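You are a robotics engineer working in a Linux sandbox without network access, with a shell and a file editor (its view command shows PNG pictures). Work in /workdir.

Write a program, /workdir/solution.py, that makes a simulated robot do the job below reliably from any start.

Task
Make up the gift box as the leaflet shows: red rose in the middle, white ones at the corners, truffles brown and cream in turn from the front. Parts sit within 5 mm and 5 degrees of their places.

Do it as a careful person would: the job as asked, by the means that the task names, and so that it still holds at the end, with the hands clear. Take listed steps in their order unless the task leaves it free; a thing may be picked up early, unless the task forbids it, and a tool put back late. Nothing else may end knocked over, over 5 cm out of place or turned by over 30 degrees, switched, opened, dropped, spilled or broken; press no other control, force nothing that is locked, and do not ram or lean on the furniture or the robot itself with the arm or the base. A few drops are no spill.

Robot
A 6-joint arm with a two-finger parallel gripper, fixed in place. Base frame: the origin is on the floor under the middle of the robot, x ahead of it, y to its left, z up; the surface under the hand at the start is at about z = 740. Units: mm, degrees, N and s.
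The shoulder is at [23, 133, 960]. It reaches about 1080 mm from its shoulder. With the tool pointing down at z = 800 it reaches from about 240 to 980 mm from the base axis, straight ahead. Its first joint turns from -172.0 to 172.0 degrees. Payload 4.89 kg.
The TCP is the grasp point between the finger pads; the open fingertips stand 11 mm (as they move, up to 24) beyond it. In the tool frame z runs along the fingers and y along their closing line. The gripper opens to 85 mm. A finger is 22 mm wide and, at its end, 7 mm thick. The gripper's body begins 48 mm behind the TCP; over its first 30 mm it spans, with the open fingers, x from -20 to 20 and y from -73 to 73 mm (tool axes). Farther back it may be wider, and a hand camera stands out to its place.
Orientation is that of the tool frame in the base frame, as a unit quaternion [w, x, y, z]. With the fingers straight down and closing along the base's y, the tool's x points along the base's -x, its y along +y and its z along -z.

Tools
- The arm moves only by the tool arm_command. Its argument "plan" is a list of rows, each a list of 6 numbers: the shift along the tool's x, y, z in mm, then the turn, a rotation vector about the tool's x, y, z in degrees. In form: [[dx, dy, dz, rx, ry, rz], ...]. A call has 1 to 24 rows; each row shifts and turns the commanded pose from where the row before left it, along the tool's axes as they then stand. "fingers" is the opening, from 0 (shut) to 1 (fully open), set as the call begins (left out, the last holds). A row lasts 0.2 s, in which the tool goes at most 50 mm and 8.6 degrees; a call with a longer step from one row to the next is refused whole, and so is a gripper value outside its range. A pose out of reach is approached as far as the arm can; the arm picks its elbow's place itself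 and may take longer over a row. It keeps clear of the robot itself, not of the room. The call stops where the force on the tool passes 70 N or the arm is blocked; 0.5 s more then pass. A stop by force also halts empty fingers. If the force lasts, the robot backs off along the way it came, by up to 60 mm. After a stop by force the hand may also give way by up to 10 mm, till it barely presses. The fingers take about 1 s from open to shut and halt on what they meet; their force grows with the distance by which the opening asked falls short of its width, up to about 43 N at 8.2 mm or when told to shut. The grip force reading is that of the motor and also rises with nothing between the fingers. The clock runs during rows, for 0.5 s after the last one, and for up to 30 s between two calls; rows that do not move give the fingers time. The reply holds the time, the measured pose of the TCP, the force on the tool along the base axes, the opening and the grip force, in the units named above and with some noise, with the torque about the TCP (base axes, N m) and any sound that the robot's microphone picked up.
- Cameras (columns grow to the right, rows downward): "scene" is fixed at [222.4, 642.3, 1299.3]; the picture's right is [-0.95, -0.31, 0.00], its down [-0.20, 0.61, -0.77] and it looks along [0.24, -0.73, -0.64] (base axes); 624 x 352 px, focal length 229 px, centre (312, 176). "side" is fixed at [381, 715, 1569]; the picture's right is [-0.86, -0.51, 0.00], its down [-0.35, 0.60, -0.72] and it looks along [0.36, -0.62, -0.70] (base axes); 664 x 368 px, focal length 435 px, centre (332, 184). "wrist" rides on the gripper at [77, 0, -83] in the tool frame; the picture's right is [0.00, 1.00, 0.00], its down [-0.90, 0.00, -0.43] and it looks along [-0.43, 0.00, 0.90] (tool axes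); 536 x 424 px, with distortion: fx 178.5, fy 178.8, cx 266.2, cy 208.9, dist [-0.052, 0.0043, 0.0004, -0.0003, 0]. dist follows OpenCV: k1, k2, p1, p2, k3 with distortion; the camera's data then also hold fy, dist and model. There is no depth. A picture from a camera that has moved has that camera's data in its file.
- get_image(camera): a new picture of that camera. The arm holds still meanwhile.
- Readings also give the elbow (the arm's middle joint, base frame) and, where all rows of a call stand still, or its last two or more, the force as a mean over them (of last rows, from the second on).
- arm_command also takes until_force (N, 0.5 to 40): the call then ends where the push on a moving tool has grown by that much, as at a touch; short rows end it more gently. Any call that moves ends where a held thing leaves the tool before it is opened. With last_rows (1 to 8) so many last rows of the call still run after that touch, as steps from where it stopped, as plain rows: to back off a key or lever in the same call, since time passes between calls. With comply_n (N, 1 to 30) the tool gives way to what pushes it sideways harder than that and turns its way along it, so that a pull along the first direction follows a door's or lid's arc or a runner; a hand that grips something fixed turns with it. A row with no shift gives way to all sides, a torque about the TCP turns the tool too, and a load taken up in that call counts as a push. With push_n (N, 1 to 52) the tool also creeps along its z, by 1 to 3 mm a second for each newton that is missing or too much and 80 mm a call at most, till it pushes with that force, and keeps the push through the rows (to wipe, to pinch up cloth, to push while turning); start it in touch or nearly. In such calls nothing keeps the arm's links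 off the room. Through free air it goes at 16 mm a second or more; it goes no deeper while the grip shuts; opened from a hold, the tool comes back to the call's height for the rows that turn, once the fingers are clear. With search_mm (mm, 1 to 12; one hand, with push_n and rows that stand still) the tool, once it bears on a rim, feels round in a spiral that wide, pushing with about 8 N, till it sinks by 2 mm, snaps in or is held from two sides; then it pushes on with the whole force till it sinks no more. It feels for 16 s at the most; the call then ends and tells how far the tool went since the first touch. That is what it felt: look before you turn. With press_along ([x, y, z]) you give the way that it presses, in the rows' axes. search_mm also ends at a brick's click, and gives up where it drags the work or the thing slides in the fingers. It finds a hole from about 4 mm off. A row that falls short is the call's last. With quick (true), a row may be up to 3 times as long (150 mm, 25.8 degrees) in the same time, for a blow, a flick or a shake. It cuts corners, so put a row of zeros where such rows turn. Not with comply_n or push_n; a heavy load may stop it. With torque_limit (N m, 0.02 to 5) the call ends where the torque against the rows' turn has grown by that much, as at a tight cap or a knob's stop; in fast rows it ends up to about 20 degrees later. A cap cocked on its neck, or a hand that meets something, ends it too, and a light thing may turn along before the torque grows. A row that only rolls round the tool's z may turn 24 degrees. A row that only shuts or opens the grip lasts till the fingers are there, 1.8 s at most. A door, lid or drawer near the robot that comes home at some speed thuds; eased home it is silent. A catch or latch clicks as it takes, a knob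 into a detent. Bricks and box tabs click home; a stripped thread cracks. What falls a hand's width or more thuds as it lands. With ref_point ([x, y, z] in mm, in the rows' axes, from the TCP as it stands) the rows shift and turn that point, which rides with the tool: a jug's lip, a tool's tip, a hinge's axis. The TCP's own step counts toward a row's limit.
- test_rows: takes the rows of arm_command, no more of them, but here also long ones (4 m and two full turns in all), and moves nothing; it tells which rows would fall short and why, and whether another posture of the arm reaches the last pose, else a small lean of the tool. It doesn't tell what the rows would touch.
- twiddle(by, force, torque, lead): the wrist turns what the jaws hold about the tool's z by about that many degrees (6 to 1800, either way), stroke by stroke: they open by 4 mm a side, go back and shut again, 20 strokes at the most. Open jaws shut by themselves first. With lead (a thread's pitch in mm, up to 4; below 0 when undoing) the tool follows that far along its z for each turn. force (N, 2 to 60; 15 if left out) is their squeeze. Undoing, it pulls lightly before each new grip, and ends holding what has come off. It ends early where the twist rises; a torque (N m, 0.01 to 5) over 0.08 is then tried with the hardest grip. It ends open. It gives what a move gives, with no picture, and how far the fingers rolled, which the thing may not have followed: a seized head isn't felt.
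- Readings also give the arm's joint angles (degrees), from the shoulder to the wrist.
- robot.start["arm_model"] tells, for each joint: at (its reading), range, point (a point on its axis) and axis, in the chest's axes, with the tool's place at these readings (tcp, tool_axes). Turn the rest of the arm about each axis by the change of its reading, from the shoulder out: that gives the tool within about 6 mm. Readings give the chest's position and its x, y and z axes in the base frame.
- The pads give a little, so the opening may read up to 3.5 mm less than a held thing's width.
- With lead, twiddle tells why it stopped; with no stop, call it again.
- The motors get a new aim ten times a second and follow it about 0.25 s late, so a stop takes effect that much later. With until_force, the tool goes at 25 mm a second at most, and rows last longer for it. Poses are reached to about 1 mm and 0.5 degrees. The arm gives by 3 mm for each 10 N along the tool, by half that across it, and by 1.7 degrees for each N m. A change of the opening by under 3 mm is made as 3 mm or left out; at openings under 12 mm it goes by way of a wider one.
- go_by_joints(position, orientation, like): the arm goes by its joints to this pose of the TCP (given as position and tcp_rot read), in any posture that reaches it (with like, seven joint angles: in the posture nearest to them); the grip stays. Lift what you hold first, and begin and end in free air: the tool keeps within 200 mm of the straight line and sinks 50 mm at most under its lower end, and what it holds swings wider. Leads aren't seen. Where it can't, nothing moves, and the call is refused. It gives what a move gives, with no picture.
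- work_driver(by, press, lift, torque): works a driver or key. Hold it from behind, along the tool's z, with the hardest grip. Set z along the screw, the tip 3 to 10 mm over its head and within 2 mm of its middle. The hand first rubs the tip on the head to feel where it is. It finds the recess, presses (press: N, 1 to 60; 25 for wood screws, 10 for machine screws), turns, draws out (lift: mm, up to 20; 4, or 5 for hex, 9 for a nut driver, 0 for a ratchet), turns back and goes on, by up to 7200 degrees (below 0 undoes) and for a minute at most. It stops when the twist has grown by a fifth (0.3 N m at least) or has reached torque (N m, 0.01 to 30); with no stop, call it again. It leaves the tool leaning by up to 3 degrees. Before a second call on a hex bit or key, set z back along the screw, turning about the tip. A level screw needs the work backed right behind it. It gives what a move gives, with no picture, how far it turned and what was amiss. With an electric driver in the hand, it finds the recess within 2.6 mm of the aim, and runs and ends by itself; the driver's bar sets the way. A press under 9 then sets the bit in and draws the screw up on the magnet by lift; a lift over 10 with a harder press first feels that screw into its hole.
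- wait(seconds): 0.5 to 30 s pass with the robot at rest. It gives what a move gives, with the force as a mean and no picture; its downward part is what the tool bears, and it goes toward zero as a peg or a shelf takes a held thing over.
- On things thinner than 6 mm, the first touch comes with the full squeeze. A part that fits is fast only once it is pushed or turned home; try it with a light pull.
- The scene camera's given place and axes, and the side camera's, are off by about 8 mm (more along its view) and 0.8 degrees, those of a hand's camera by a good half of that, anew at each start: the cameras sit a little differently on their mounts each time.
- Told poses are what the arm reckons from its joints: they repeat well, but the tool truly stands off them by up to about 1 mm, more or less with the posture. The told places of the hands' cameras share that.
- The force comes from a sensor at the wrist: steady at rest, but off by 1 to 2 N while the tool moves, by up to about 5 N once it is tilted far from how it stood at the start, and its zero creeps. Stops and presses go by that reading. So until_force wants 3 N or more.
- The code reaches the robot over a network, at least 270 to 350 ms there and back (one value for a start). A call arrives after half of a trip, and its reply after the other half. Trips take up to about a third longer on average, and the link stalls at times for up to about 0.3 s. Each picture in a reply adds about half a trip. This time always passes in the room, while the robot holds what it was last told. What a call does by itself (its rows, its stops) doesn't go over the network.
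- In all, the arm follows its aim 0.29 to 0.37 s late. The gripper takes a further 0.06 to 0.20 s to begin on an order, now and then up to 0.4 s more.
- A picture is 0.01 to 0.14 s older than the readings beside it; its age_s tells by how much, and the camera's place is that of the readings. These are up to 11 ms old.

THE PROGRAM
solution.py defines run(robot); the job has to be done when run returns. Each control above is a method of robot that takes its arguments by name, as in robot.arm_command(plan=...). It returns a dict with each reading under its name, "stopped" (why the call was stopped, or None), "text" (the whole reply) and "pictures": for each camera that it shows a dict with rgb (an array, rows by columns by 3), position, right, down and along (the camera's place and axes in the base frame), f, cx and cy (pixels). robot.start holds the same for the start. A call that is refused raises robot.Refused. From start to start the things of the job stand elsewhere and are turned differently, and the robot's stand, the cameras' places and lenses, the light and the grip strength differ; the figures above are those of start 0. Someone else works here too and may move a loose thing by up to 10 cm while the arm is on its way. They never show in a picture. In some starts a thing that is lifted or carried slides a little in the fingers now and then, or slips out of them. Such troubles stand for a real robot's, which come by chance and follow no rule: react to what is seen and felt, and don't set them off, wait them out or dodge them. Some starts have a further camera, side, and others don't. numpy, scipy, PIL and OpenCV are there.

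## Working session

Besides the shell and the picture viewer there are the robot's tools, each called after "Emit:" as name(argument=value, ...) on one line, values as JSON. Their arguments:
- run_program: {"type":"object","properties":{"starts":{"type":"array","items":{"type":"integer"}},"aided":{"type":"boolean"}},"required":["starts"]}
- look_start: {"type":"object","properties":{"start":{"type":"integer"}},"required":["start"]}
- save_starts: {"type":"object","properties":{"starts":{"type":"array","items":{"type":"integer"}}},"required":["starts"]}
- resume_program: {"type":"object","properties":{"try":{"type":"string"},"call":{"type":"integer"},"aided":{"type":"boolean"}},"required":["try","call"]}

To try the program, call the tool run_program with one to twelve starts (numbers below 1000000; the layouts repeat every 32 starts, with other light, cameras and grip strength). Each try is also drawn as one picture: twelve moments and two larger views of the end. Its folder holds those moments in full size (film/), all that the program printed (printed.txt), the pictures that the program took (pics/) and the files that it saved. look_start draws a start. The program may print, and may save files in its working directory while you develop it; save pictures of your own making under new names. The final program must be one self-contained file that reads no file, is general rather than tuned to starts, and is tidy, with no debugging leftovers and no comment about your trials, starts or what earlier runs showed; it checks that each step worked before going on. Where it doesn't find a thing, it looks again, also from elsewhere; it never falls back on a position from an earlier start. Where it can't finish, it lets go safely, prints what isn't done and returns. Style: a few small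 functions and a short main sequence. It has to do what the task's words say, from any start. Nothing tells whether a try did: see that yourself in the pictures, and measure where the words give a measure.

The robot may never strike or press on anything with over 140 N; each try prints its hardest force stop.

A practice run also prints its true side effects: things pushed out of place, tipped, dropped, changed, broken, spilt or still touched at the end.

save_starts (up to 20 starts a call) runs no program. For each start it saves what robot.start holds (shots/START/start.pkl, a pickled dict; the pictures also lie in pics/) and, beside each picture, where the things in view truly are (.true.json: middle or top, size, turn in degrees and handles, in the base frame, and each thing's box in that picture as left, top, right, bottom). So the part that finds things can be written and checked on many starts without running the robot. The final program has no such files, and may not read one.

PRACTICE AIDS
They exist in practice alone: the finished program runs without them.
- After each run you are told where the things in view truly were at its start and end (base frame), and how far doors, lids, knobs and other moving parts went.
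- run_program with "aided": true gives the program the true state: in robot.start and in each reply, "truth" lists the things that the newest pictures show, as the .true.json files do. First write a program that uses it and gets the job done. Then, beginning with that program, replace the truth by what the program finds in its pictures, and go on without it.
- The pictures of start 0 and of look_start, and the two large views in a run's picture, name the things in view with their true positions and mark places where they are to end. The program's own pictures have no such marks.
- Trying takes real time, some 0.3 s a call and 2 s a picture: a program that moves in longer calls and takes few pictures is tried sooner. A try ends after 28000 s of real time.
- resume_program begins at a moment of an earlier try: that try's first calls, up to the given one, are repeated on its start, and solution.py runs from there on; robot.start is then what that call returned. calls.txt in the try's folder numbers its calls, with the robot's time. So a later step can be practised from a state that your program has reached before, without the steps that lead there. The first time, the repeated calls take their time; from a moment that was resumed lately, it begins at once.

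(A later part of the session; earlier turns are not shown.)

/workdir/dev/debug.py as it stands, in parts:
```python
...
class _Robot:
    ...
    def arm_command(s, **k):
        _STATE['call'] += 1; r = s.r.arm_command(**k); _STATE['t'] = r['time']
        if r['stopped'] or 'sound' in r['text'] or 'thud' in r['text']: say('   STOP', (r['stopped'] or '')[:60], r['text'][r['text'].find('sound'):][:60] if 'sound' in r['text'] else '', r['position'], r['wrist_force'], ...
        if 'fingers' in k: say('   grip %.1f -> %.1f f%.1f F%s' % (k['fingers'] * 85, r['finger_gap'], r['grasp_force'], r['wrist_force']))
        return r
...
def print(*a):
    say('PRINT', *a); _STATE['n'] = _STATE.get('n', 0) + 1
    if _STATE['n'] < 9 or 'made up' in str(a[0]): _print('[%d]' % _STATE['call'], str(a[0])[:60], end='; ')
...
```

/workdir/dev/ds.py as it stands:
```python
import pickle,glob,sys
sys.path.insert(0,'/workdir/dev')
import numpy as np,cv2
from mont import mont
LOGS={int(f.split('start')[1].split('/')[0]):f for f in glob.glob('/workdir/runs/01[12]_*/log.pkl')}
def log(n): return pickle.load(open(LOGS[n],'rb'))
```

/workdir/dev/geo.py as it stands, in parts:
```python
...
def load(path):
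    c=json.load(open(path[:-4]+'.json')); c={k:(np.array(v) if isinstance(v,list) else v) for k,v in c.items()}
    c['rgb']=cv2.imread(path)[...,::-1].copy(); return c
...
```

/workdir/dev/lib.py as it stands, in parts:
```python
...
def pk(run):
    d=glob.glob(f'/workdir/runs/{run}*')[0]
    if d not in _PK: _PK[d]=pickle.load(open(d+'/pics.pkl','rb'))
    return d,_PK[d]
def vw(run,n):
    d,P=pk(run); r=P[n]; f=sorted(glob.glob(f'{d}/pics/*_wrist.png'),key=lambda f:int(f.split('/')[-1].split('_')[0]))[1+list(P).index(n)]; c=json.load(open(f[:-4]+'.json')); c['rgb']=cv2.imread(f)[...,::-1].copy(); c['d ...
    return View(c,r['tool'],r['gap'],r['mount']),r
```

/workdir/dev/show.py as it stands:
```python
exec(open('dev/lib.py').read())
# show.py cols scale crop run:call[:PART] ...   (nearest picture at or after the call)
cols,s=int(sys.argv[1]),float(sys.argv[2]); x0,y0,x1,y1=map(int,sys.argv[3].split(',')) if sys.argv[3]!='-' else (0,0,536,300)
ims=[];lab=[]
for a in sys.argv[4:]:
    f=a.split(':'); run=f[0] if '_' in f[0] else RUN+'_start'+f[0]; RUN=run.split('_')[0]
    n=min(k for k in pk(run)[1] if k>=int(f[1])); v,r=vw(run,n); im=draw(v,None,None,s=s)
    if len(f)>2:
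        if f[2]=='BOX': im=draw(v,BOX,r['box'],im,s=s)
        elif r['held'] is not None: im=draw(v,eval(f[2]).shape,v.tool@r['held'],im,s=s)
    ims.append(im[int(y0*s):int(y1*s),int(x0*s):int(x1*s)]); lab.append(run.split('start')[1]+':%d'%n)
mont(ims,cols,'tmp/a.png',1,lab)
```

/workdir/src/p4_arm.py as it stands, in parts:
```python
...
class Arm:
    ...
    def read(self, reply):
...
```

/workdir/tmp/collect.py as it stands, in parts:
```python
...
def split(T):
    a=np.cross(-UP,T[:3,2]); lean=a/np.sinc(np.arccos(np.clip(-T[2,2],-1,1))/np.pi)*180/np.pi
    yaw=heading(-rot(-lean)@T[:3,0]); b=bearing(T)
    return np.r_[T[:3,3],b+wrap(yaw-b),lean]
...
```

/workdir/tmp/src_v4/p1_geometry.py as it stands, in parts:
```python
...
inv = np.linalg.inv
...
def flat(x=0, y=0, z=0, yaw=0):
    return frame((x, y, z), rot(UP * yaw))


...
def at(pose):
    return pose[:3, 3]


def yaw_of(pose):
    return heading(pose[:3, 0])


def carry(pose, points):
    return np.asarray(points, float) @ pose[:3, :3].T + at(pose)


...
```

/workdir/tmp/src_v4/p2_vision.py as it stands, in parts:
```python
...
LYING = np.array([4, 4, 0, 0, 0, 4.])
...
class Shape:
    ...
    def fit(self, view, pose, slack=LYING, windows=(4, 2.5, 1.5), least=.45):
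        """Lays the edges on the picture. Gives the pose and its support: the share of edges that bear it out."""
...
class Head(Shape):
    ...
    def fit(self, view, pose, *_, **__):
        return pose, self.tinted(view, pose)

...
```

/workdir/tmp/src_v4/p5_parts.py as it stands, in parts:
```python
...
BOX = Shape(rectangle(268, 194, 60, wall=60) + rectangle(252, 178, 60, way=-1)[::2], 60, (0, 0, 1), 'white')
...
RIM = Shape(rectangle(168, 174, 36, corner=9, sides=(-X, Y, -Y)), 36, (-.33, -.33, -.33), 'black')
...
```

```bash
cd /workdir && awk -F'[][ ]' '$2>=112 && $2<=150' runs/035_start134/log.txt | cut -c1-180 | head -60
```

```text
[112 320s] PUT liner
[114 323s]     fit white by (-0.4 0.1 0.0 y-0.1) 1.00
[119 335s]   enter (707.1 -95.4 823.3 y-178.0) 22 -> 0.58 
[120 337s]    grip 13.9 -> 14.0 f0.0 F[-0.9, 0.5, -0.4]
[121 339s] INSPECT liner
[123 342s]     fit white by (-0.1 0.1 0.0 y0.1) 0.97
[123 342s]     fit black by (0.6 -1.6 6.1 y-0.1 t5.9) 0.92
[125 344s]     fit white by (0.4 -0.0 0.0 y-0.0) 0.99
[125 344s]     fit black by (3.7 -4.1 9.2 y-0.1 t0.8) 0.98
[127 347s]    grip 0.0 -> 0.0 f16.0 F[-0.8, 0.0, -1.2]
[129 348s]     fit white by (-0.2 0.0 0.0 y-0.0) 0.98
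[139 367s]   hunt liner [704.3 -12.8 748. ] -> (703.0 -12.6 768.9 y-88.7 t2.1) [([707.0, -13.0, 766.0], 0)]
[139 367s]   stands_ready liner (703.0 -12.6 768.9 y-88.7 t2.1) -> False 
[139 367s] LIFT liner (703.0 -12.6 768.9 y-88.7 t2.1)
[140 394s]    grip 27.0 -> 26.6 f0.0 F[-0.7, -0.1, -1.0]
[143 408s]    grip 0.0 -> 10.8 f20.2 F[-1.2, 2.9, 0.5]
[144 410s] SET_DOWN liner
[145 412s]    STOP stopped in row 5: the held thing left the tool; the commande  [659.6, 77.9, 965.8] [-0.2, 0.8, -1.2] [-0.11, -0.02, 0.02] 0.0
[146 413s]    grip 0.0 -> 0.0 f16.3 F[-0.3, 0.6, -1.2]
[146 413s] PRINT liner: the part slipped out of the fingers
[148 416s]    grip 0.0 -> 0.0 f16.3 F[0.0, 0.3, -1.9]
[150 418s]     fit white by (-2.3 -3.0 0.0 y-2.5) 0.19
[150 418s]     search white [[(702.9 -16.1 740.0 y-90.5) 0.39] [(703.0 5.3 740.0 y-90.5) 0.36] [(709.4 -17.1 740.0 y-93.2) 0.34]]
```

```bash
cd /workdir && grep -h "STOP" runs/035_start1*/log.txt | cut -c1-110 | sed 's/\[[0-9]* [0-9]*s\]//' | cut -c1-70 | sort | uniq -c | sort -rn | head -12; sed -n 140,146p runs/035_start152/calls.txt; ls runs/035_start152 runs/035_start152/film; sed -n 1,65p runs/035_start152/log.txt | cut -c1-170 | grep -v "fit\|search" | tail -32
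```

```text
     40     STOP stopped in row 21: the force on the tool changed by as much  
     26     STOP stopped in row 24: the force on the tool changed by as much  
     11     STOP stopped in row 19: the force on the tool changed by as much  
      7     STOP stopped in row 6: the force on the tool changed by as much a 
      7     STOP stopped in row 22: the force on the tool changed by as much  
      7     STOP stopped in row 20: the force on the tool changed by as much  
      6     STOP stopped in row 14: the force on the tool changed by as much  
      5     STOP stopped in row 16: the force on the tool changed by as much  
      4     STOP stopped in row 1: the held thing left the tool; the commande 
      4     STOP stopped in row 13: the force on the tool changed by as much  
      3     STOP stopped in row 5: the force on the tool changed by as much a 
      2     STOP stopped in row 9: the force on the tool changed by as much a 
140 356.9 s arm_command
141 358.8 s arm_command
142 359.1 s get_image
143 361.2 s arm_command
144 366.9 s arm_command
145 372.6 s arm_command
146 372.9 s get_image
runs/035_start152:
calls.txt
film
film.png
log.txt
pics
pics.pkl
printed.txt
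solution.py
states.pkl

runs/035_start152/film:
00_0s.png
01_26s.png
02_74s.png
03_108s.png
04_166s.png
05_208s.png
06_320s.png
07_402s.png
08_568s.png
09_709s.png
10_935s.png
11_993s.png
[63 150s]   hunt divider [ 280.5 -427.1  839.8] -> (296.4 -383.9 764.4 y-161.7 t88.9) [([299.0, -385.0, 763.0], 90)]
[63 150s]   stands_ready divider (296.4 -383.9 764.4 y-161.7 t88.9) -> False 
[63 150s] LIFT divider (296.4 -383.9 764.4 y-161.7 t88.9)
[64 166s]    grip 74.0 -> 74.5 f0.0 F[-0.2, -0.3, 0.1]
[67 176s]    grip 40.0 -> 50.1 f20.2 F[-0.7, -0.1, 0.6]
[68 179s] SET_DOWN divider
[71 191s]    STOP stopped in row 23: the force on the tool changed by as much   [387.8, -629.9, 820.7] [-0.5, -0.6, 0.3] [0.05, -0.07, 0.0] 50.1
[72 193s]    grip 60.1 -> 59.9 f0.0 F[-0.8, -0.9, 0.6]
[75 197s]    grip 0.0 -> 0.0 f18.9 F[-0.6, -0.3, 0.6]
[87 218s]   hunt divider [ 427.6 -584.3  807.8] -> (427.3 -586.5 803.7 y46.6 t89.3) [([428.0, -587.0, 803.0], 90)]
[87 218s]   stands_ready divider (427.3 -586.5 803.7 y46.6 t89.3) -> False 
[87 218s] LIFT divider (427.3 -586.5 803.7 y46.6 t89.3)
[88 235s]    grip 80.0 -> 80.1 f0.1 F[-0.9, -0.7, 0.3]
[88 235s]    lean goal (385.3 -547.3 851.4 y46.6 t60.0) tw 49
[91 246s]    grip 0.0 -> 6.4 f22.7 F[-0.1, -0.3, 0.4]
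[92 248s] SET_DOWN divider
[95 260s]    STOP stopped in row 20: the force on the tool changed by as much   [332.3, -532.6, 811.1] [-0.4, -0.3, -0.3] [0.04, -0.06, 0.01] 5.9
[96 262s]    grip 15.9 -> 16.0 f0.0 F[-0.7, -0.1, 0.2]
[99 266s]    grip 0.0 -> 0.0 f19.5 F[-0.9, -0.9, -0.1]
[111 284s]   hunt divider [ 331.3 -530.8  785.5] -> (331.3 -532.2 772.3 y1.7 t2.0) [([332.0, -533.0, 773.0], 180)]
[113 300s]   plan_grip divider wood(330.8 -530.9 748.0 y-88.1)1.00 -> [(330.8 -530.9 797.3 y-178.1) (330.8 -530.9 748.0 y-88.1)] 
[113 300s]   stands_ready divider (331.3 -532.2 772.3 y1.7 t2.0) -> True 
[115 302s]   plan_grip divider wood(330.9 -530.8 748.0 y-88.1)1.00 -> [(330.9 -530.8 797.3 y-178.1) (330.9 -530.8 748.0 y-88.1)] 
[116 305s]    grip 20.0 -> 19.9 f0.1 F[-0.8, -0.5, 1.0]
[123 320s]   enter (330.6 -530.6 797.3 y-178.2) 25 -> 0.84 
[124 321s]    grip 0.0 -> 5.9 f22.9 F[-0.6, -0.5, 0.7]
[125 324s] PUT divider
[132 340s]    STOP stopped in row 24: the force on the tool changed by as much   [276.0, -533.5, 798.2] [-0.7, -0.7, 0.6] [0.13, -0.1, 0.0] 5.9
[132 340s]   enter (275.2 -531.8 795.3 y91.8) 54 -> 2.94 
[133 341s]    grip 13.9 -> 14.0 f0.1 F[-1.0, -0.1, -0.1]
[134 343s] INSPECT divider
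[136 345s]   see_built v divider [4. 4. 0. 0. 0. 4.] -> True (55.3 -0.1 8.0 y-0.2)
```

```bash
cd /workdir && cat > solution.py <<'E'
def run(robot):
    r = robot.start
    print(r['position'], r['joint angles'] if 'joint angles' in r else list(r), r.get('elbow'))
    print(robot.test_rows(plan=[[0,0,45,0,0,0]])['text'][:500])
    r = robot.arm_command(plan=[[0,0,3,0,0,0]]*8, until_force=4)
    print(r['text'][:700])
E
python3 - <<'E'
import cv2
a=cv2.imread('runs/035_start152/film/07_402s.png'); print(a.shape); cv2.imwrite('tmp/a.png',a)
E
```

```text
(400, 640, 3)
```

Emit:
resume_program(try="035_start152", call=142)

```text
start 152: the program ran to its end; ended at 362 s after 2 calls; force stops 0; side effects: none; picture: runs/042_start152/film.png
truly, at the start (base frame, mm): wooden gift box middle [342.0, -592.0, 770.0], turned -175.0 degrees; plywood divider middle [285.0, -401.0, 771.0], turned -71.0 degrees; plastic liner middle [89.0, -474.0, 758.0], turned 180.0 degrees; foam bar middle [124.0, -657.0, 762.0], turned -89.0 degrees; foam bar middle [72.0, -844.0, 762.0], turned 88.0 degrees; foam bar middle [-66.0, -729.0, 762.0], turned -131.0 degrees; short rose middle [696.0, -553.0, 795.0], turned -165.0 degrees; short rose middle [717.0, -626.0, 795.0], turned -125.0 degrees; short rose middle [532.0, -518.0, 795.0], turned -85.0 degrees; short rose middle [551.0, -589.0, 795.0], turned -45.0 degrees; short rose middle [568.0, -666.0, 795.0], turned -5.0 degrees; short rose middle [676.0, -477.0, 795.0], turned 35.0 degrees; short rose middle [642.0, -643.0, 795.0], turned 75.0 degrees; short rose middle [603.0, -498.0, 795.0], turned 115.0 degrees; short rose middle [622.0, -572.0, 795.0], turned 155.0 degrees; truffle insert middle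 [-131.0, -504.0, 765.0], turned -3.0 degrees
truly, at the end (base frame, mm): wooden gift box middle [332.0, -532.0, 770.0], turned -178.0 degrees; plywood divider middle [277.0, -534.0, 773.0], turned 2.0 degrees; plastic liner middle [89.0, -474.0, 758.0], turned 180.0 degrees; foam bar middle [124.0, -657.0, 762.0], turned -89.0 degrees; foam bar middle [72.0, -844.0, 762.0], turned 88.0 degrees; foam bar middle [-66.0, -729.0, 762.0], turned -131.0 degrees; short rose middle [696.0, -553.0, 795.0], turned -165.0 degrees; short rose middle [717.0, -626.0, 795.0], turned -125.0 degrees; short rose middle [532.0, -518.0, 795.0], turned -85.0 degrees; short rose middle [551.0, -589.0, 795.0], turned -45.0 degrees; short rose middle [568.0, -666.0, 795.0], turned -5.0 degrees; short rose middle [676.0, -477.0, 795.0], turned 35.0 degrees; short rose middle [642.0, -643.0, 795.0], turned 75.0 degrees; short rose middle [603.0, -498.0, 795.0], turned 115.0 degrees; short rose middle [622.0, -572.0, 795.0], turned 155.0 degrees; truffle insert middle [-131.0, -504.0, 765.0], turned -3.0 degrees
[170.8, -475.1, 827.9] [-92.9, 15.7, 0.0, 124.0, 139.8, 89.8, 175.1] [61.1, -115.0, 1368.9]
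every row is in reach
time: 362.1
position: [170.9, -475.3, 804.2]
tcp_rot: [-0.001, 0.719, -0.695, 0.002]
wrist_force: [0.0, -0.5, 0.2]
moment: [0.06, -0.02, 0.0]
finger_gap: 19.9
grasp_force: 0.0
joint angles: [-92.9, 18.8, 0.0, 125.0, 143.9, 89.8, 175.1]
elbow: [59.9, -137.0, 1362.0]
joints allow a turn about the tool's z of: [0.0, -350.0]
chest position: [0.0, -0.1, 960.0]
chest axes: [[1.0, 0.0, 0.0], [0.0, 1.0, 0.0], [0.0, 0.0, 1.0]]
```

View /workdir/tmp/a.png

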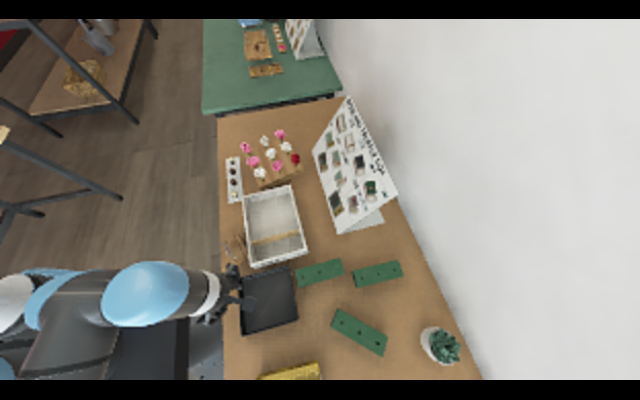

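```bash
cd /workdir && cat dev/lib.py; grep -h -A6 "INSPECT liner" runs/02[0-9]_*/log.txt runs/03[0-9]_*/log.txt | grep "fit black" | cut -d']' -f2 | head -70 | paste - - | cut -c1-150; python3 dev/show.py 2 2 100,20,436,300 035_start134:123 134:125
```

```text
import sys,glob,pickle,time
sys.path.insert(0,'/workdir/dev')
for f in sorted(glob.glob('/workdir/src/p[0-9]_*.py')): exec(compile(open(f).read(),f,'exec'))
from ds import LOGS,log,mont
np.set_printoptions(precision=2,suppress=True,linewidth=160)
def tpose(t): return flat(*t['centre'][:2],t['foot_top_z'][0],t['yaw'])
def draw(view,shape,pose,im=None,s=2,col=(0,255,255)):
    if im is None: im=cv2.resize(view.rgb[...,::-1].clip(0,255).astype(np.uint8),None,fx=s,fy=s,interpolation=cv2.INTER_CUBIC)
    if shape is None: return im
    t=Trace(view,shape,pose,1.5); P=carry(pose,t.points); ok=(abs(t.misfit(pose))<1)&(t.strength>.5)
    for u,o,se in zip(view.project(P),ok,t.seen): cv2.circle(im,tuple(((u+.5)*s-.5).round().astype(int)),1,col if o else (0,0,255) if se else (255,0,0),-1)
    return im
import json
def old(run,pic,gap=30):
    f=glob.glob(f'/workdir/runs/{run}_*/pics/{pic:03d}_wrist.png')[0]; c=json.load(open(f[:-4]+'.json')); c['rgb']=cv2.imread(f)[...,::-1].copy(); c['dist']=np.array(c['dist'])
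    v=View(c,np.eye(4),gap,nudge(np.load('/workdir/tmp/m0.npy')))
    C=frame([77,0,-83],np.array([[0,1,0],[-.903,0,-.43],[-.43,0,.903]]).T); v.tool=v.told@inv(C); return v
def rect(v,plane,r,g=.2,grid=10,crop=None):
    rgb,_=v.top_view(plane,r,g); im=np.ascontiguousarray(rgb[::-1,:,::-1].clip(0,255).astype(np.uint8)); c=im.shape[0]//2
    for x in range(-200,201,grid):
        for y in range(-200,201,grid): cv2.drawMarker(im,(int(round(c+x/g)),int(round(c-y/g))),(0,0,255) if x==0 or y==0 else (255,0,0),0,4)
    return im if crop is None else im[c-int(crop/g):c+int(crop/g)]
_PK={}
def pk(run):
    d=glob.glob(f'/workdir/runs/{run}*')[0]
    if d not in _PK: _PK[d]=pickle.load(open(d+'/pics.pkl','rb'))
    return d,_PK[d]
def vw(run,n):
    d,P=pk(run); r=P[n]; f=sorted(glob.glob(f'{d}/pics/*_wrist.png'),key=lambda f:int(f.split('/')[-1].split('_')[0]))[1+list(P).index(n)]; c=json.load(open(f[:-4]+'.json')); c['rgb']=cv2.imread(f)[...,::-1].copy(); c['dist']=np.array(c['dist'])
    return View(c,r['tool'],r['gap'],r['mount']),r
     fit black by (-2.9 -1.8 2.8 y-0.3 t1.1) 0.95	     fit black by (-1.9 -1.9 1.3 y0.3 t3.3) 1.00
     fit black by (-2.9 -1.8 3.0 y-0.3 t0.6) 0.95	     fit black by (-2.7 -1.5 2.9 y0.3 t0.7) 1.00
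     fit black by (-3.6 -1.4 0.0 y-0.8 t2.6) 0.98	     fit black by (-2.8 -2.1 3.5 y0.2) 0.98
     fit black by (-2.6 -1.5 -0.5 y0.1 t0.6) 1.00	     fit black by (-5.0 -1.6 -1.7 y-0.4 t0.7) 1.00
     fit black by (1.1 -1.8 -0.6 y-1.7 t4.3) 0.87	     fit black by (-3.0 -2.1 1.8 y-0.2 t1.1) 0.95
     fit black by (-0.4 -2.2 2.7 y-0.0 t0.5) 1.00	     fit black by (-2.7 -2.1 3.4 y0.2 t0.7) 1.00
     fit black by (-0.5 -1.7 2.1 y0.0 t0.7) 1.00	     fit black by (-2.6 -1.5 2.9 y0.1 t0.9) 1.00
     fit black by (-2.7 -1.1 3.9 y-0.0 t0.4) 1.00	     fit black by (-0.2 -1.9 3.2 y-0.2 t1.0) 1.00
     fit black by (-0.8 -1.7 2.5 y-0.2 t0.7) 1.00	     fit black by (-0.5 -1.8 2.3 y-0.2 t0.5) 1.00
     fit black by (-3.3 -1.9 1.2 y-1.2 t2.7) 0.90	     fit black by (-1.6 -1.7 2.5 y-0.1 t0.4) 1.00
     fit black by (-0.7 -1.2 3.0 y0.1 t3.6) 0.98	     fit black by (-4.3 -0.9 -0.7 y-0.1 t0.5) 1.00
     fit black by (-0.7 0.6 1.4 y0.0 t1.0) 0.52	     fit black by (-2.7 -4.1 7.3 y4.9 t8.4) 0.34
     fit black by (-2.3 -1.7 3.1 y0.3 t0.4) 0.97	     fit black by (0.6 -1.6 6.1 y-0.1 t5.9) 0.92
     fit black by (3.7 -4.1 9.2 y-0.1 t0.8) 0.98	     fit black by (-2.6 -2.2 2.8 y0.1) 1.00
     fit black by (-1.4 -1.4 3.2 y-0.2 t3.7) 0.89	     fit black by (0.1 -1.7 3.2 y0.1) 1.00
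     fit black by (-2.4 -0.7 -0.4 y-0.1) 1.00	     fit black by (-2.6 -1.3 -0.5 y0.4 t0.4) 1.00
```

View /workdir/tmp/a.png

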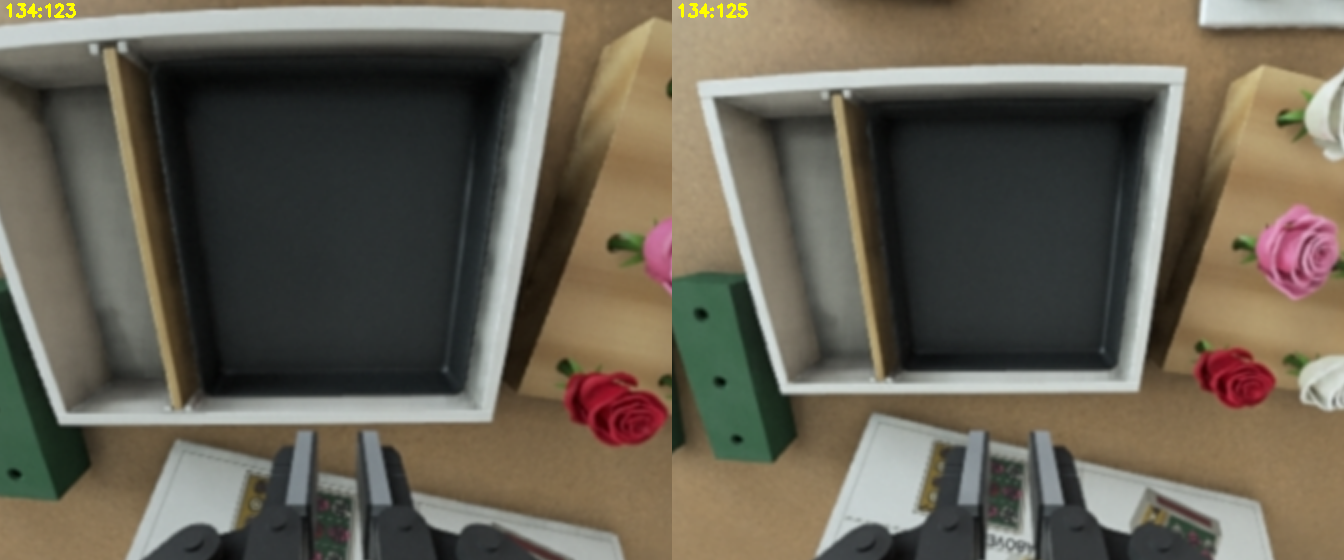

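```bash
cd /workdir && cat > tmp/t.py <<'E'
exec(open('dev/lib.py').read())
import re
for d in sorted(glob.glob('runs/02[4-9]_*')+glob.glob('runs/03[0-5]_*')):
    try: L=open(d+'/log.txt').read().split('\n'); P=pk(d[5:])[1]
    except Exception: continue
    for l in L:
        if 'INSPECT liner' in l:
            c=int(l[1:].split()[0]); n=min([k for k in P if k>c] or [0])
            if not n: continue
            v,r=vw(d[5:],n); box=BOX.fit(v,r['box'],least=.2)[0]; place=box@flat(-38.3,0,8)
            p,s=RIM.fit(v,place,LYING,(6,4,2.5,1.5),least=.2); e=inv(place)@p
            t=[t for t in r['truth'] or [] if 'liner' in t['name']]
            print(d[5:],n,at(e)[:2].round(1),round(yaw_of(e),1),round(s,2),[(carry(inv(place),t['centre']).round(1),t['tilt']) for t in t])
E
python3 tmp/t.py | cut -c1-120
cat > tmp/t2.py <<'E'
import numpy as np,glob
for f in sorted(glob.glob('runs/04[01]_*/data.npy')):
    D=np.load(f); print(f,D.shape)
    for i in np.unique(D[:,0]):
        d=D[(D[:,0]==i)]; w0=d[0,10]; d=d[1:]
        d=d[d[:,2]>w0-.7]
        if len(d)<6: print(int(i),'w0 %.1f few'%w0); continue
        c=np.polyfit(d[:,3],d[:,10]-d[:,2],2); m=-c[1]/2/c[0]
        print(int(i),'w0 %.1f n%d min at %.1f gain %.2f curv %.3f'%(w0,len(d),m,np.polyval(c,m)-np.polyval(c,0),c[0]))
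E
python3 tmp/t2.py
```

```text
029_start104 172 [-4.2 -2.4] 0.1 0.73 [(array([ 0.6,  1.5, 18. ]), 0)]
029_start85 205 [-4.2 -2.2] -0.0 0.65 []
029_start92 199 [-1.8 -1.6] 0.8 0.7 [(array([-2.1,  1.9, 18. ]), 0)]
029_start93 202 [-1.8 -2.4] -0.1 0.78 [(array([-0.6, -1.6, 18. ]), 0)]
032_start123 217 [-1.6 -2.3] 0.0 0.79 [(array([-3.8,  0.6, 18. ]), 0)]
032_start125 152 [-3.6 -2. ] -0.7 0.84 [(array([ 1.6, -1.7, 18. ]), 0)]
032_start126 243 [-2.6 -2.4] -0.1 0.71 [(array([-2.1,  0.4, 18. ]), 0)]
032_start130 206 [-2.4 -1.7] 0.6 0.67 [(array([-2.4,  1.9, 18. ]), 0)]
032_start136 201 [-4.1 -0.8] -0.2 0.98 [(array([-0.2,  0.7, 18. ]), 0)]
035_start133 64 [-1.2  1.1] -0.0 0.52 [(array([15.8, -1.3, 69. ]), 1)]
035_start133 126 [-3.6 -2.5] 0.2 0.68 [(array([ 1.4,  1.7, 18. ]), 0)]
035_start134 123 [-4.5 -2.3] -0.1 0.7 [(array([ 0.4,  2.8, 18. ]), 0)]
035_start137 66 [-3.7 -2.7] -0.1 0.84 [(array([ 0.2,  1.7, 18. ]), 0)]
035_start143 66 [-3.2 -1.9] -0.9 0.8 [(array([ 2.2, -0.7, 18. ]), 0)]
035_start149 192 [-1.3 -2.6] 0.2 0.75 [(array([-1.2, -1.5, 18. ]), 0)]
035_start154 163 [-2.2 -0.6] 0.0 1.0 [(array([-4.5, -1.9, 18. ]), 0)]
035_start156 130 [-2.4 -1.2] 0.3 1.0 [(array([-2., -1., 18.]), 0)]
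runs/040_start149/data.npy (266, 10)Traceback (most recent call last):
  File "/workdir/tmp/t2.py", line 5, in <module>
    d=D[(D[:,0]==i)]; w0=d[0,10]; d=d[1:]
                         ~^^^^^^
IndexError: index 10 is out of bounds for axis 1 with size 10
```

```bash
cd /workdir && sed -i 's/04\[01\]/041/' tmp/t2.py && python3 tmp/t2.py
```

```text
runs/041_start134/data.npy (207, 16)
0 w0 35.4 n8 min at 4.6 gain -0.16 curv 0.008
1 w0 34.8 few
3 w0 34.8 few
4 w0 35.2 n22 min at 11.9 gain -0.21 curv 0.001
5 w0 33.8 n10 min at 8.8 gain -0.55 curv 0.007
6 w0 35.4 n21 min at -5.1 gain -0.19 curv 0.007
7 w0 34.7 few
8 w0 35.5 n20 min at -7.3 gain -0.29 curv 0.005
runs/041_start137/data.npy (207, 16)
0 w0 35.7 few
1 w0 35.2 few
2 w0 35.6 few
3 w0 34.8 few
4 w0 35.8 few
5 w0 34.5 few
6 w0 35.7 few
7 w0 35.0 few
8 w0 36.3 few
runs/041_start156/data.npy (163, 16)
0 w0 34.7 few
1 w0 36.8 n6 min at -7.0 gain 0.62 curv -0.013
2 w0 35.7 few
3 w0 33.8 few
4 w0 34.5 few
5 w0 34.3 few
6 w0 35.0 few
7 w0 34.8 few
8 w0 34.2 few
```

```bash
cd /workdir && for d in runs/03[25]_start1*; do echo -n "${d:5} full $(grep -m1 'grip 0.0 -> [56]' $d/log.txt | sed 's/.* f//;s/ F.*//') : "; grep "grip 29.5" $d/log.txt | sed 's/.*-> //;s/ F.*//;s/ f/\//' | tr '\n' ' '; echo; done; cat runs/035_start156/printed.txt | tail -5
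```

```text
032_start120 full  : 
032_start123 full 18.4 : 34.0/10.4 34.4/10.3 34.4/10.6 34.4/10.8 34.0/10.3 33.2/7.9 32.8/7.3 33.2/8.4 33.2/8.1 
032_start125 full 37.1 : 33.5/15.3 32.8/12.3 32.4/14.0 32.8/14.9 32.8/14.3 32.8/9.8 33.1/11.7 32.8/10.7 32.8/10.7 
032_start126 full 38.7 : 33.9/11.6 33.9/12.3 33.9/12.7 33.6/12.2 34.5/14.0 33.3/7.9 33.3/10.9 32.7/7.7 33.6/11.0 
032_start130 full 20.3 : 34.3/8.1 34.3/8.3 34.3/8.7 34.3/8.9 34.3/8.0 33.6/6.7 33.6/5.8 33.6/6.8 33.1/6.2 
032_start136 full 37.9 : 33.2/12.4 34.0/14.7 33.2/12.9 33.2/13.2 33.6/13.3 33.2/10.2 32.8/9.0 33.2/11.3 33.6/11.6 
035_start133 full 24.4 : 33.7/12.9 34.0/13.7 34.0/13.6 33.7/13.7 33.7/13.3 33.3/8.5 33.3/8.7 32.9/9.2 33.3/9.3 
035_start134 full 18.7 : 
035_start137 full 38.4 : 33.2/14.7 32.8/13.9 32.8/15.6 33.2/15.4 32.8/14.1 32.8/10.8 32.8/11.0 32.8/10.4 32.8/10.5 
035_start143 full 30.2 : 32.8/10.0 33.5/13.1 33.2/15.4 32.8/12.2 32.8/12.5 32.8/10.5 32.8/8.8 32.5/8.4 33.5/12.5 
035_start149 full 41.1 : 32.4/10.8 33.2/13.6 32.8/14.4 33.2/14.7 33.2/15.8 32.4/10.9 32.8/11.9 32.4/11.1 33.6/15.0 
035_start152 full 22.8 : 
035_start154 full 37.2 : 33.7/14.0 34.3/13.7 33.2/13.2 33.7/12.9 33.2/13.0 33.2/10.1 32.8/8.3 33.2/10.5 32.8/10.0 
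035_start156 full 35.4 : 32.5/9.4 33.2/13.8 32.8/1.1 32.0/9.8 32.5/9.5 30.0/1.2 30.0/0.2 30.0/0.9 30.0/0.2 30.0/0.0 30.0/0.1 30.0/0.0 30.0/0.4 32.5/9.6 32.5/13.0 32.8/12.6 33.2/14.8 
[39] divider: inj d 0.24; [108] liner: the liner is no longer there; [217] foam bar: inj f 0.83; [303] insert: inj i 1.00; [486] white rose: the grip missed the white rose; [541] white rose: the grip missed the white rose; [553] white rose: the grip missed the white rose; [562] white rose: the grip missed the white rose; 
```

```bash
cd /workdir && cat > tmp/t2.py <<'E'
import numpy as np,glob
np.set_printoptions(precision=1,suppress=True,linewidth=200)
for f in sorted(glob.glob('runs/041_*/data.npy')):
    D=np.load(f); print(f)
    print(' first:',' '.join('%.1f/%.1f'%(r[8],r[9]) for r in D[D[:,1]==-1]))
    T=D[(D[:,1]>=0)&(D[:,2]>32.5)]
    for lo,hi in((4,4.5),(4.5,5),(5,5.5),(5.5,6),(6,6.5),(6.5,7)):
        t=T[(T[:,7]>=lo)&(T[:,7]<hi)]; loss=t[:,2]-t[:,14]
        print('  s%.1f n%d'%(lo,len(t)),'loss',np.sort(loss)[::-1][:9],'L',t[:,11].sum(),'refL',t[:,15].sum())
E
python3 tmp/t2.py; awk -F'[][ ]' '$2>=478 && $2<=545' runs/035_start156/log.txt | grep -v "fit\|see_" | cut -c1-170
```

```text
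runs/041_start134/data.npy
 first: 33.8/8.7 33.8/10.7 33.8/10.0 33.8/9.8 33.1/8.3 33.5/7.7 32.8/5.9 33.5/7.8 33.5/8.2
  s4.0 n27 loss [0.7 0.6 0.4 0.4 0.4 0.3 0.3 0.2 0.1] L 0.0 refL 0.0
  s4.5 n29 loss [1.1 0.9 0.7 0.5 0.5 0.4 0.4 0.3 0.3] L 0.0 refL 0.0
  s5.0 n21 loss [1.1 1.  0.6 0.3 0.3 0.1 0.  0.  0. ] L 0.0 refL 0.0
  s5.5 n30 loss [1.3 1.1 0.8 0.7 0.5 0.5 0.5 0.4 0.4] L 0.0 refL 0.0
  s6.0 n27 loss [1.1 1.  0.7 0.5 0.5 0.4 0.4 0.4 0.4] L 0.0 refL 0.0
  s6.5 n20 loss [0.8 0.7 0.6 0.6 0.4 0.4 0.4 0.4 0.3] L 0.0 refL 0.0
runs/041_start137/data.npy
 first: 33.5/14.1 33.5/13.1 34.0/14.2 33.5/13.8 33.5/13.6 33.2/10.9 32.8/10.4 33.2/10.2 33.5/10.5
  s4.0 n13 loss [ 0.8  0.6  0.3  0.3  0.2  0.1  0.  -0.2 -0.3] L 0.0 refL 0.0
  s4.5 n19 loss [ 1.5  0.5  0.4  0.2  0.2  0.2  0.1 -0.1 -0.1] L 0.0 refL 0.0
  s5.0 n17 loss [1.  1.  0.8 0.7 0.7 0.4 0.4 0.4 0.4] L 0.0 refL 0.0
  s5.5 n16 loss [1.7 1.  0.7 0.6 0.5 0.4 0.4 0.3 0.3] L 0.0 refL 0.0
  s6.0 n14 loss [2.  2.  1.3 1.3 1.  0.7 0.4 0.4 0.3] L 0.0 refL 0.0
  s6.5 n16 loss [2.4 1.7 1.6 1.4 1.3 1.1 1.  1.  1. ] L 0.0 refL 0.0
runs/041_start156/data.npy
 first: 32.8/10.5 33.2/15.3 32.5/10.6 32.8/11.5 33.2/11.0 33.2/10.2 32.8/9.5 32.5/8.1 34.0/17.3
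  s4.0 n4 loss [1.7 0.8 0.6 0.1] L 1.0 refL 0.0
  s4.5 n7 loss [ 3.1  1.7  1.5  1.3  1.2  0.4 -0.3] L 1.0 refL 1.0
  s5.0 n4 loss [1.5 1.4 0.6 0.2] L 0.0 refL 0.0
  s5.5 n2 loss [ 0.2 -0.1] L 0.0 refL 0.0
  s6.0 n9 loss [ 4.3  2.3  2.3  1.2  1.   0.6 -0.2 -0.2 -0.2] L 0.0 refL 1.0
  s6.5 n5 loss [4.  1.9 1.4 0.3 0.1] L 0.0 refL 1.0
[484 1128s]   enter (847.8 242.1 832.3 y-137.4) 28 -> 0.62 
[485 1131s]    STOP stopped in row 1: the held thing left the tool; the commande  [846.8, 240.8, 832.3] [0.6, -0.5, 0.3] [0.09, 0.05, -0.02] 32.8
[485 1131s]    grip 29.5 -> 32.8 f1.1 F[0.6, -0.5, 0.3]
[486 1133s]    grip 52.0 -> 52.0 f0.1 F[1.0, 0.2, 0.2]
[486 1133s] PRINT white rose: the grip missed the white rose
[488 1136s]     search white [[(915.2 244.1 745.0 y141.6) 1.00] [(848.5 243.1 745.0 y-138.7) 1.00] [(850.4 318.1 745.0 y-104.0) 1.00]]
[488 1136s]   plan_grip white rose white(850.4 318.1 745.0 y-104.0)1.00 -> [(850.4 318.1 832.3 y84.0) (850.4 318.1 745.0 y-104.0)] 
[489 1137s]    grip 52.0 -> 52.0 f0.2 F[0.7, -0.6, 0.6]
[493 1150s]   enter (850.4 318.1 832.3 y84.0) 28 -> 0.22 
[494 1152s]    grip 29.5 -> 32.0 f9.8 F[0.0, -0.3, 2.9]
[495 1154s] PUT white rose
[505 1173s]    STOP stopped in row 21: the force on the tool changed by as much   [892.0, -54.7, 839.7] [0.7, -1.0, 1.5] [0.13, 0.01, -0.02] 32.0
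[505 1173s]   enter (891.4 -54.2 836.3 y139.9 t0.7) 47 -> 3.11 
[506 1175s]    grip 40.0 -> 40.8 f0.0 F[0.8, -0.7, 0.9]
[507 1177s] INSPECT white rose
[509 1179s] INSTALL white rose
[511 1182s]     search white [[(917.3 242.1 745.0 y-41.5) 1.00] [(850.2 240.8 745.0 y-141.8) 1.00]]
[511 1182s]   plan_grip white rose white(917.3 242.1 745.0 y-41.5)1.00 -> [(917.3 242.1 832.3 y146.5) (917.3 242.1 745.0 y-41.5)] 
[512 1185s]    grip 52.0 -> 51.5 f0.2 F[0.7, -0.3, 0.5]
[516 1194s]   enter (917.3 242.1 832.3 y146.5) 28 -> -1.08 
[517 1196s]    grip 29.5 -> 32.5 f9.5 F[1.1, -0.6, 3.1]
[518 1198s] PUT white rose
[527 1217s]    STOP stopped in row 21: the force on the tool changed by as much   [787.0, 62.9, 838.5] [0.5, -1.3, 1.0] [0.2, 0.03, -0.03] 32.5
[527 1217s]   enter (787.0 62.9 836.7 y140.2 t5.5) 47 -> 1.51 
[528 1219s]    grip 40.5 -> 40.5 f0.0 F[0.5, -1.1, 0.3]
[529 1220s] INSPECT white rose
[531 1223s] INSTALL white rose
[533 1226s]     search white [[(848.3 241.1 745.0 y-140.3) 1.00]]
[533 1226s]   plan_grip white rose white(848.3 241.1 745.0 y-140.3)1.00 -> [(848.3 241.1 832.3 y-132.3) (848.3 241.1 745.0 y39.7)] 
[534 1228s]    grip 52.0 -> 52.5 f0.1 F[0.7, -0.6, 0.5]
[539 1241s]   enter (848.3 241.1 832.3 y-132.3) 28 -> 0.12 
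[540 1242s]    grip 29.5 -> 30.0 f1.2 F[0.9, -0.8, 0.9]
[541 1244s]    grip 52.0 -> 52.8 f0.1 F[0.8, -0.5, 0.5]
[541 1244s] PRINT white rose: the grip missed the white rose
[543 1247s]     search white [[(848.2 239.5 745.0 y38.0) 1.00]]
[543 1247s]   plan_grip white rose white(848.2 239.5 745.0 y38.0)1.00 -> [(848.2 239.5 832.3 y-134.0) (848.2 239.5 745.0 y38.0)] 
[544 1248s]    grip 52.0 -> 52.8 f0.1 F[0.9, -0.5, 0.4]
```

```bash
cd /workdir && for r in 037_start156 038_start156 039_start156 040_start156; do echo "== $r"; awk '/^def run\(robot\)/{n=NR} {a[NR]=$0} END{for(i=n+5;i<=NR;i++)print a[i]}' runs/$r/solution.py | cut -c1-220 | tail -12; done; grep -v "fit\|search\|plan_grip\|enter\|survey\|calibr\|find_box" runs/039_start156/log.txt | cut -c1-200 | head -30
```

```text
== 037_start156
            arm.grip(x); a = (arm.gap, arm.squeeze); arm.read(robot.arm_command(plan=[[0.] * 6] * 2)); out.append('%d:%.1f/%.1f' % (x, arm.gap, arm.squeeze)); arm.grip(45)
        say(name, *out); arm.grip(52); arm.rise(60)
    curve('w8')
    for name, x, y, yaw in (('w0', 850.4, 318.1, 84), ('w6', 921.3, 242.1, 146.5), ('p7', 771.4, 242.6, -175.7), ('p5', 770.8, 321.5, 106.8)):
        g = hand([x, y, 832.3], yaw); arm.travel(shifted(g, UP * 45)); arm.enter(g, 28); curve(name)
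== 038_start156
        part = step.part
        s = bench.locate(part, job.parts); goal, pose = job.plan_grip(step, s)
        i = int(np.argmin([apart(t['centre'], at(pose)) for t in truth]))
        arm.grip(52); arm.travel(shifted(goal, UP * 45)); arm.enter(goal, 28); out = []
        for x in TREAT[i]:
            arm.grip(x); out.append('%.1f: %.1f/%.1f' % (x, arm.gap, arm.squeeze))
            for n in (2, 20):
                rep = arm.read(robot.arm_command(plan=[[0.] * 6] * n)); out.append('%.1f/%.1f' % (arm.gap, arm.squeeze))
            arm.grip(45)
        say('RES', i, part.name[:4], 'dyaw %.0f' % wrap(yaw_of(goal) - truth[i]['yaw'], 180), *out); bench.loose.remove(s); arm.rise(60)
== 039_start156
        part = step.part
        s = bench.locate(part, job.parts); goal, pose = job.plan_grip(step, s)
        i = int(np.argmin([apart(t['centre'], at(pose)) for t in truth]))
        arm.grip(52); arm.travel(shifted(goal, UP * 45)); arm.enter(goal, 28); out = []
        f0 = np.array(arm.read(robot.arm_command(plan=[[0.] * 6] * 3))['wrist_force'])
        for x in TREAT[i]:
            rep = arm.read(robot.arm_command(plan=[[0.] * 6], fingers=x / 85)); st = 'L' if rep['stopped'] else ''
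            rep = arm.read(robot.arm_command(plan=[[0.] * 6] * 3)); F = arm.pose[:3, :3].T @ (rep['wrist_force'] - f0)
            if x < 41: out.append('%.1f:%s %.1f/%.1f F(%.1f %.1f %.1f)' % (x, st, arm.gap, arm.squeeze, *F))
        arm.grip(45)
        say('RES', i, part.name[:4], 'dyaw %.0f' % wrap(yaw_of(goal) - truth[i]['yaw'], 180), 'off', (inv(goal) @ np.r_[truth[i]['centre'], 1])[:2], 'tilt', truth[i]['tilt'], *out); bench.loose.remove(s); arm.rise(60)
== 040_start156
        s = bench.locate(part, job.parts); goal, pose = job.plan_grip(step, s)
        i = int(np.argmin([apart(t['centre'], at(pose)) for t in truth]))
        g(52); arm.travel(shifted(goal, UP * 45)); arm.enter(goal, 28); w = 35.5
        for k in range(30):
            a = w + rng.choice([1.5, 3, 5, 7, 9, 11, 13, 16, 19, 22]); b = w - rng.choice([3, 4, 5, 6, 6.5])
            if k == 0: a, b = 52, 30
            g(a); t0 = g(a)['time']; rep = g(b); st = bool(rep['stopped']); dt = rep['time'] - t0
            arm.read(robot.arm_command(plan=[[0.] * 6] * 2)); w1 = arm.gap + arm.squeeze / 6.2
            data.append((i, k, w, a, b, arm.gap, arm.squeeze, w1, st, dt)); w = w1
            if w < 28: break
        g(50); bench.loose.remove(s); arm.rise(60)
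    np.save('data.npy', data)
[28 85s]    grip 52.0 -> 52.5 f0.0 F[0.3, -0.6, 0.5]
[32 114s]    grip 45.0 -> 44.8 f0.1 F[-0.1, -0.5, 0.3]
[32 114s] RES 4 red  dyaw -6 off [-2.4 -1.8] tilt 3 38.5: 38.5/0.1 F(-0.2 -0.4 0.2) 35.5: 36.0/1.0 F(-0.4 -0.1 -0.1) 32.5: 34.8/5.8 F(-0.5 -0.1 -2.6) 29.5: 32.0/10.5 F(-0.2 0.0 -2.8)
[36 121s]    grip 52.0 -> 52.0 f0.1 F[-0.2, -0.7, 0.1]
[40 142s]    grip 45.0 -> 44.8 f0.0 F[0.1, -0.5, 0.2]
[40 142s] RES 2 whit dyaw -9 off [ 0.3 -4.9] tilt 3 38.0: 38.0/0.1 F(-0.1 0.3 0.1) 30.0: 33.2/14.0 F(-0.0 0.1 -2.6)
[44 148s]    grip 52.0 -> 52.0 f0.0 F[-0.5, 0.2, 0.6]
[48 178s]    grip 45.0 -> 44.8 f0.0 F[0.0, 0.1, 0.4]
[48 178s] RES 8 whit dyaw -6 off [-1.   0.6] tilt 2 40.0: 40.0/0.0 F(0.1 -0.2 0.3) 37.0: 37.2/0.1 F(-0.0 -0.3 0.0) 34.0:L 34.5/0.1 F(-0.4 -0.3 0.5) 31.0: 31.5/4.5 F(-0.2 -0.4 -0.1)
[52 184s]    grip 52.0 -> 52.0 f0.1 F[0.0, -0.6, 0.8]
[56 214s]    grip 45.0 -> 44.8 f0.1 F[-0.3, -0.8, 0.0]
[56 214s] RES 0 whit dyaw -4 off [ 1.  -0.4] tilt 2 40.0: 40.0/0.0 F(0.5 0.1 0.1) 37.0: 37.2/0.7 F(0.2 -0.1 -0.1) 34.0:L 34.0/0.1 F(0.0 -0.9 0.0) 31.0: 32.5/3.3 F(-0.1 -0.5 -0.1)
[60 220s]    grip 52.0 -> 51.5 f0.0 F[-0.1, -0.7, 0.5]
[67 254s]    grip 45.0 -> 44.8 f0.0 F[0.0, 0.0, -0.1]
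[67 254s] RES 6 whit dyaw -4 off [-1.6  2. ] tilt 3 38.5: 38.8/0.0 F(0.1 -0.1 0.1) 35.5:L 35.5/0.1 F(-0.3 -0.4 -0.0) 32.5:L 32.5/0.8 F(-0.1 -0.2 0.5) 29.5:L 30.5/1.3 F(-0.1 -0.1 0.5)
[71 260s]    grip 52.0 -> 52.0 f0.0 F[0.0, -0.2, 0.5]
[77 291s]    grip 45.0 -> 45.2 f0.0 F[0.0, -0.2, 0.3]
[77 291s] RES 7 pink dyaw -4 off [-1.3 -0.3] tilt 2 40.0: 40.0/0.0 F(0.2 0.0 -0.1) 37.0: 36.8/0.1 F(-0.1 -0.2 -0.0) 34.0: 34.5/1.6 F(0.3 -0.4 0.1) 31.0: 33.2/6.2 F(-0.1 -0.2 -0.0)
[81 296s]    grip 52.0 -> 52.5 f0.0 F[0.0, -0.5, 0.8]
[85 317s]    grip 45.0 -> 45.2 f0.1 F[-0.2, 0.0, 0.3]
[85 317s] RES 5 pink dyaw -3 off [-1.6  2.3] tilt 2 36.0: 36.5/0.1 F(0.2 -0.0 0.1) 30.0: 32.5/10.3 F(0.2 -0.3 0.1)
[89 324s]    grip 52.0 -> 52.5 f0.0 F[0.2, -0.7, 0.7]
[96 359s]    grip 45.0 -> 44.8 f0.0 F[-0.1, -0.5, 0.6]
[96 359s] RES 3 pink dyaw -2 off [ 0.7 -2.6] tilt 2 38.5: 38.5/0.0 F(0.0 0.1 0.0) 35.5: 35.5/0.3 F(0.1 -0.2 0.2) 32.5:L 32.8/0.5 F(0.0 0.4 0.2) 29.5:L 30.0/0.7 F(-0.2 0.2 0.0)
[102 367s]    grip 52.0 -> 51.5 f0.1 F[0.5, 0.0, 0.0]
[106 397s]    grip 45.0 -> 45.5 f0.0 F[0.0, 0.0, 0.5]
[106 397s] RES 1 pink dyaw 4 off [-0.4  0.7] tilt 2 40.0: 39.5/0.0 F(-0.2 0.2 -0.1) 37.0: 37.2/1.1 F(-0.1 0.3 -0.2) 34.0:L 34.5/0.7 F(0.2 0.2 -0.3) 31.0:L 32.0/1.4 F(0.1 0.5 -0.3)
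```

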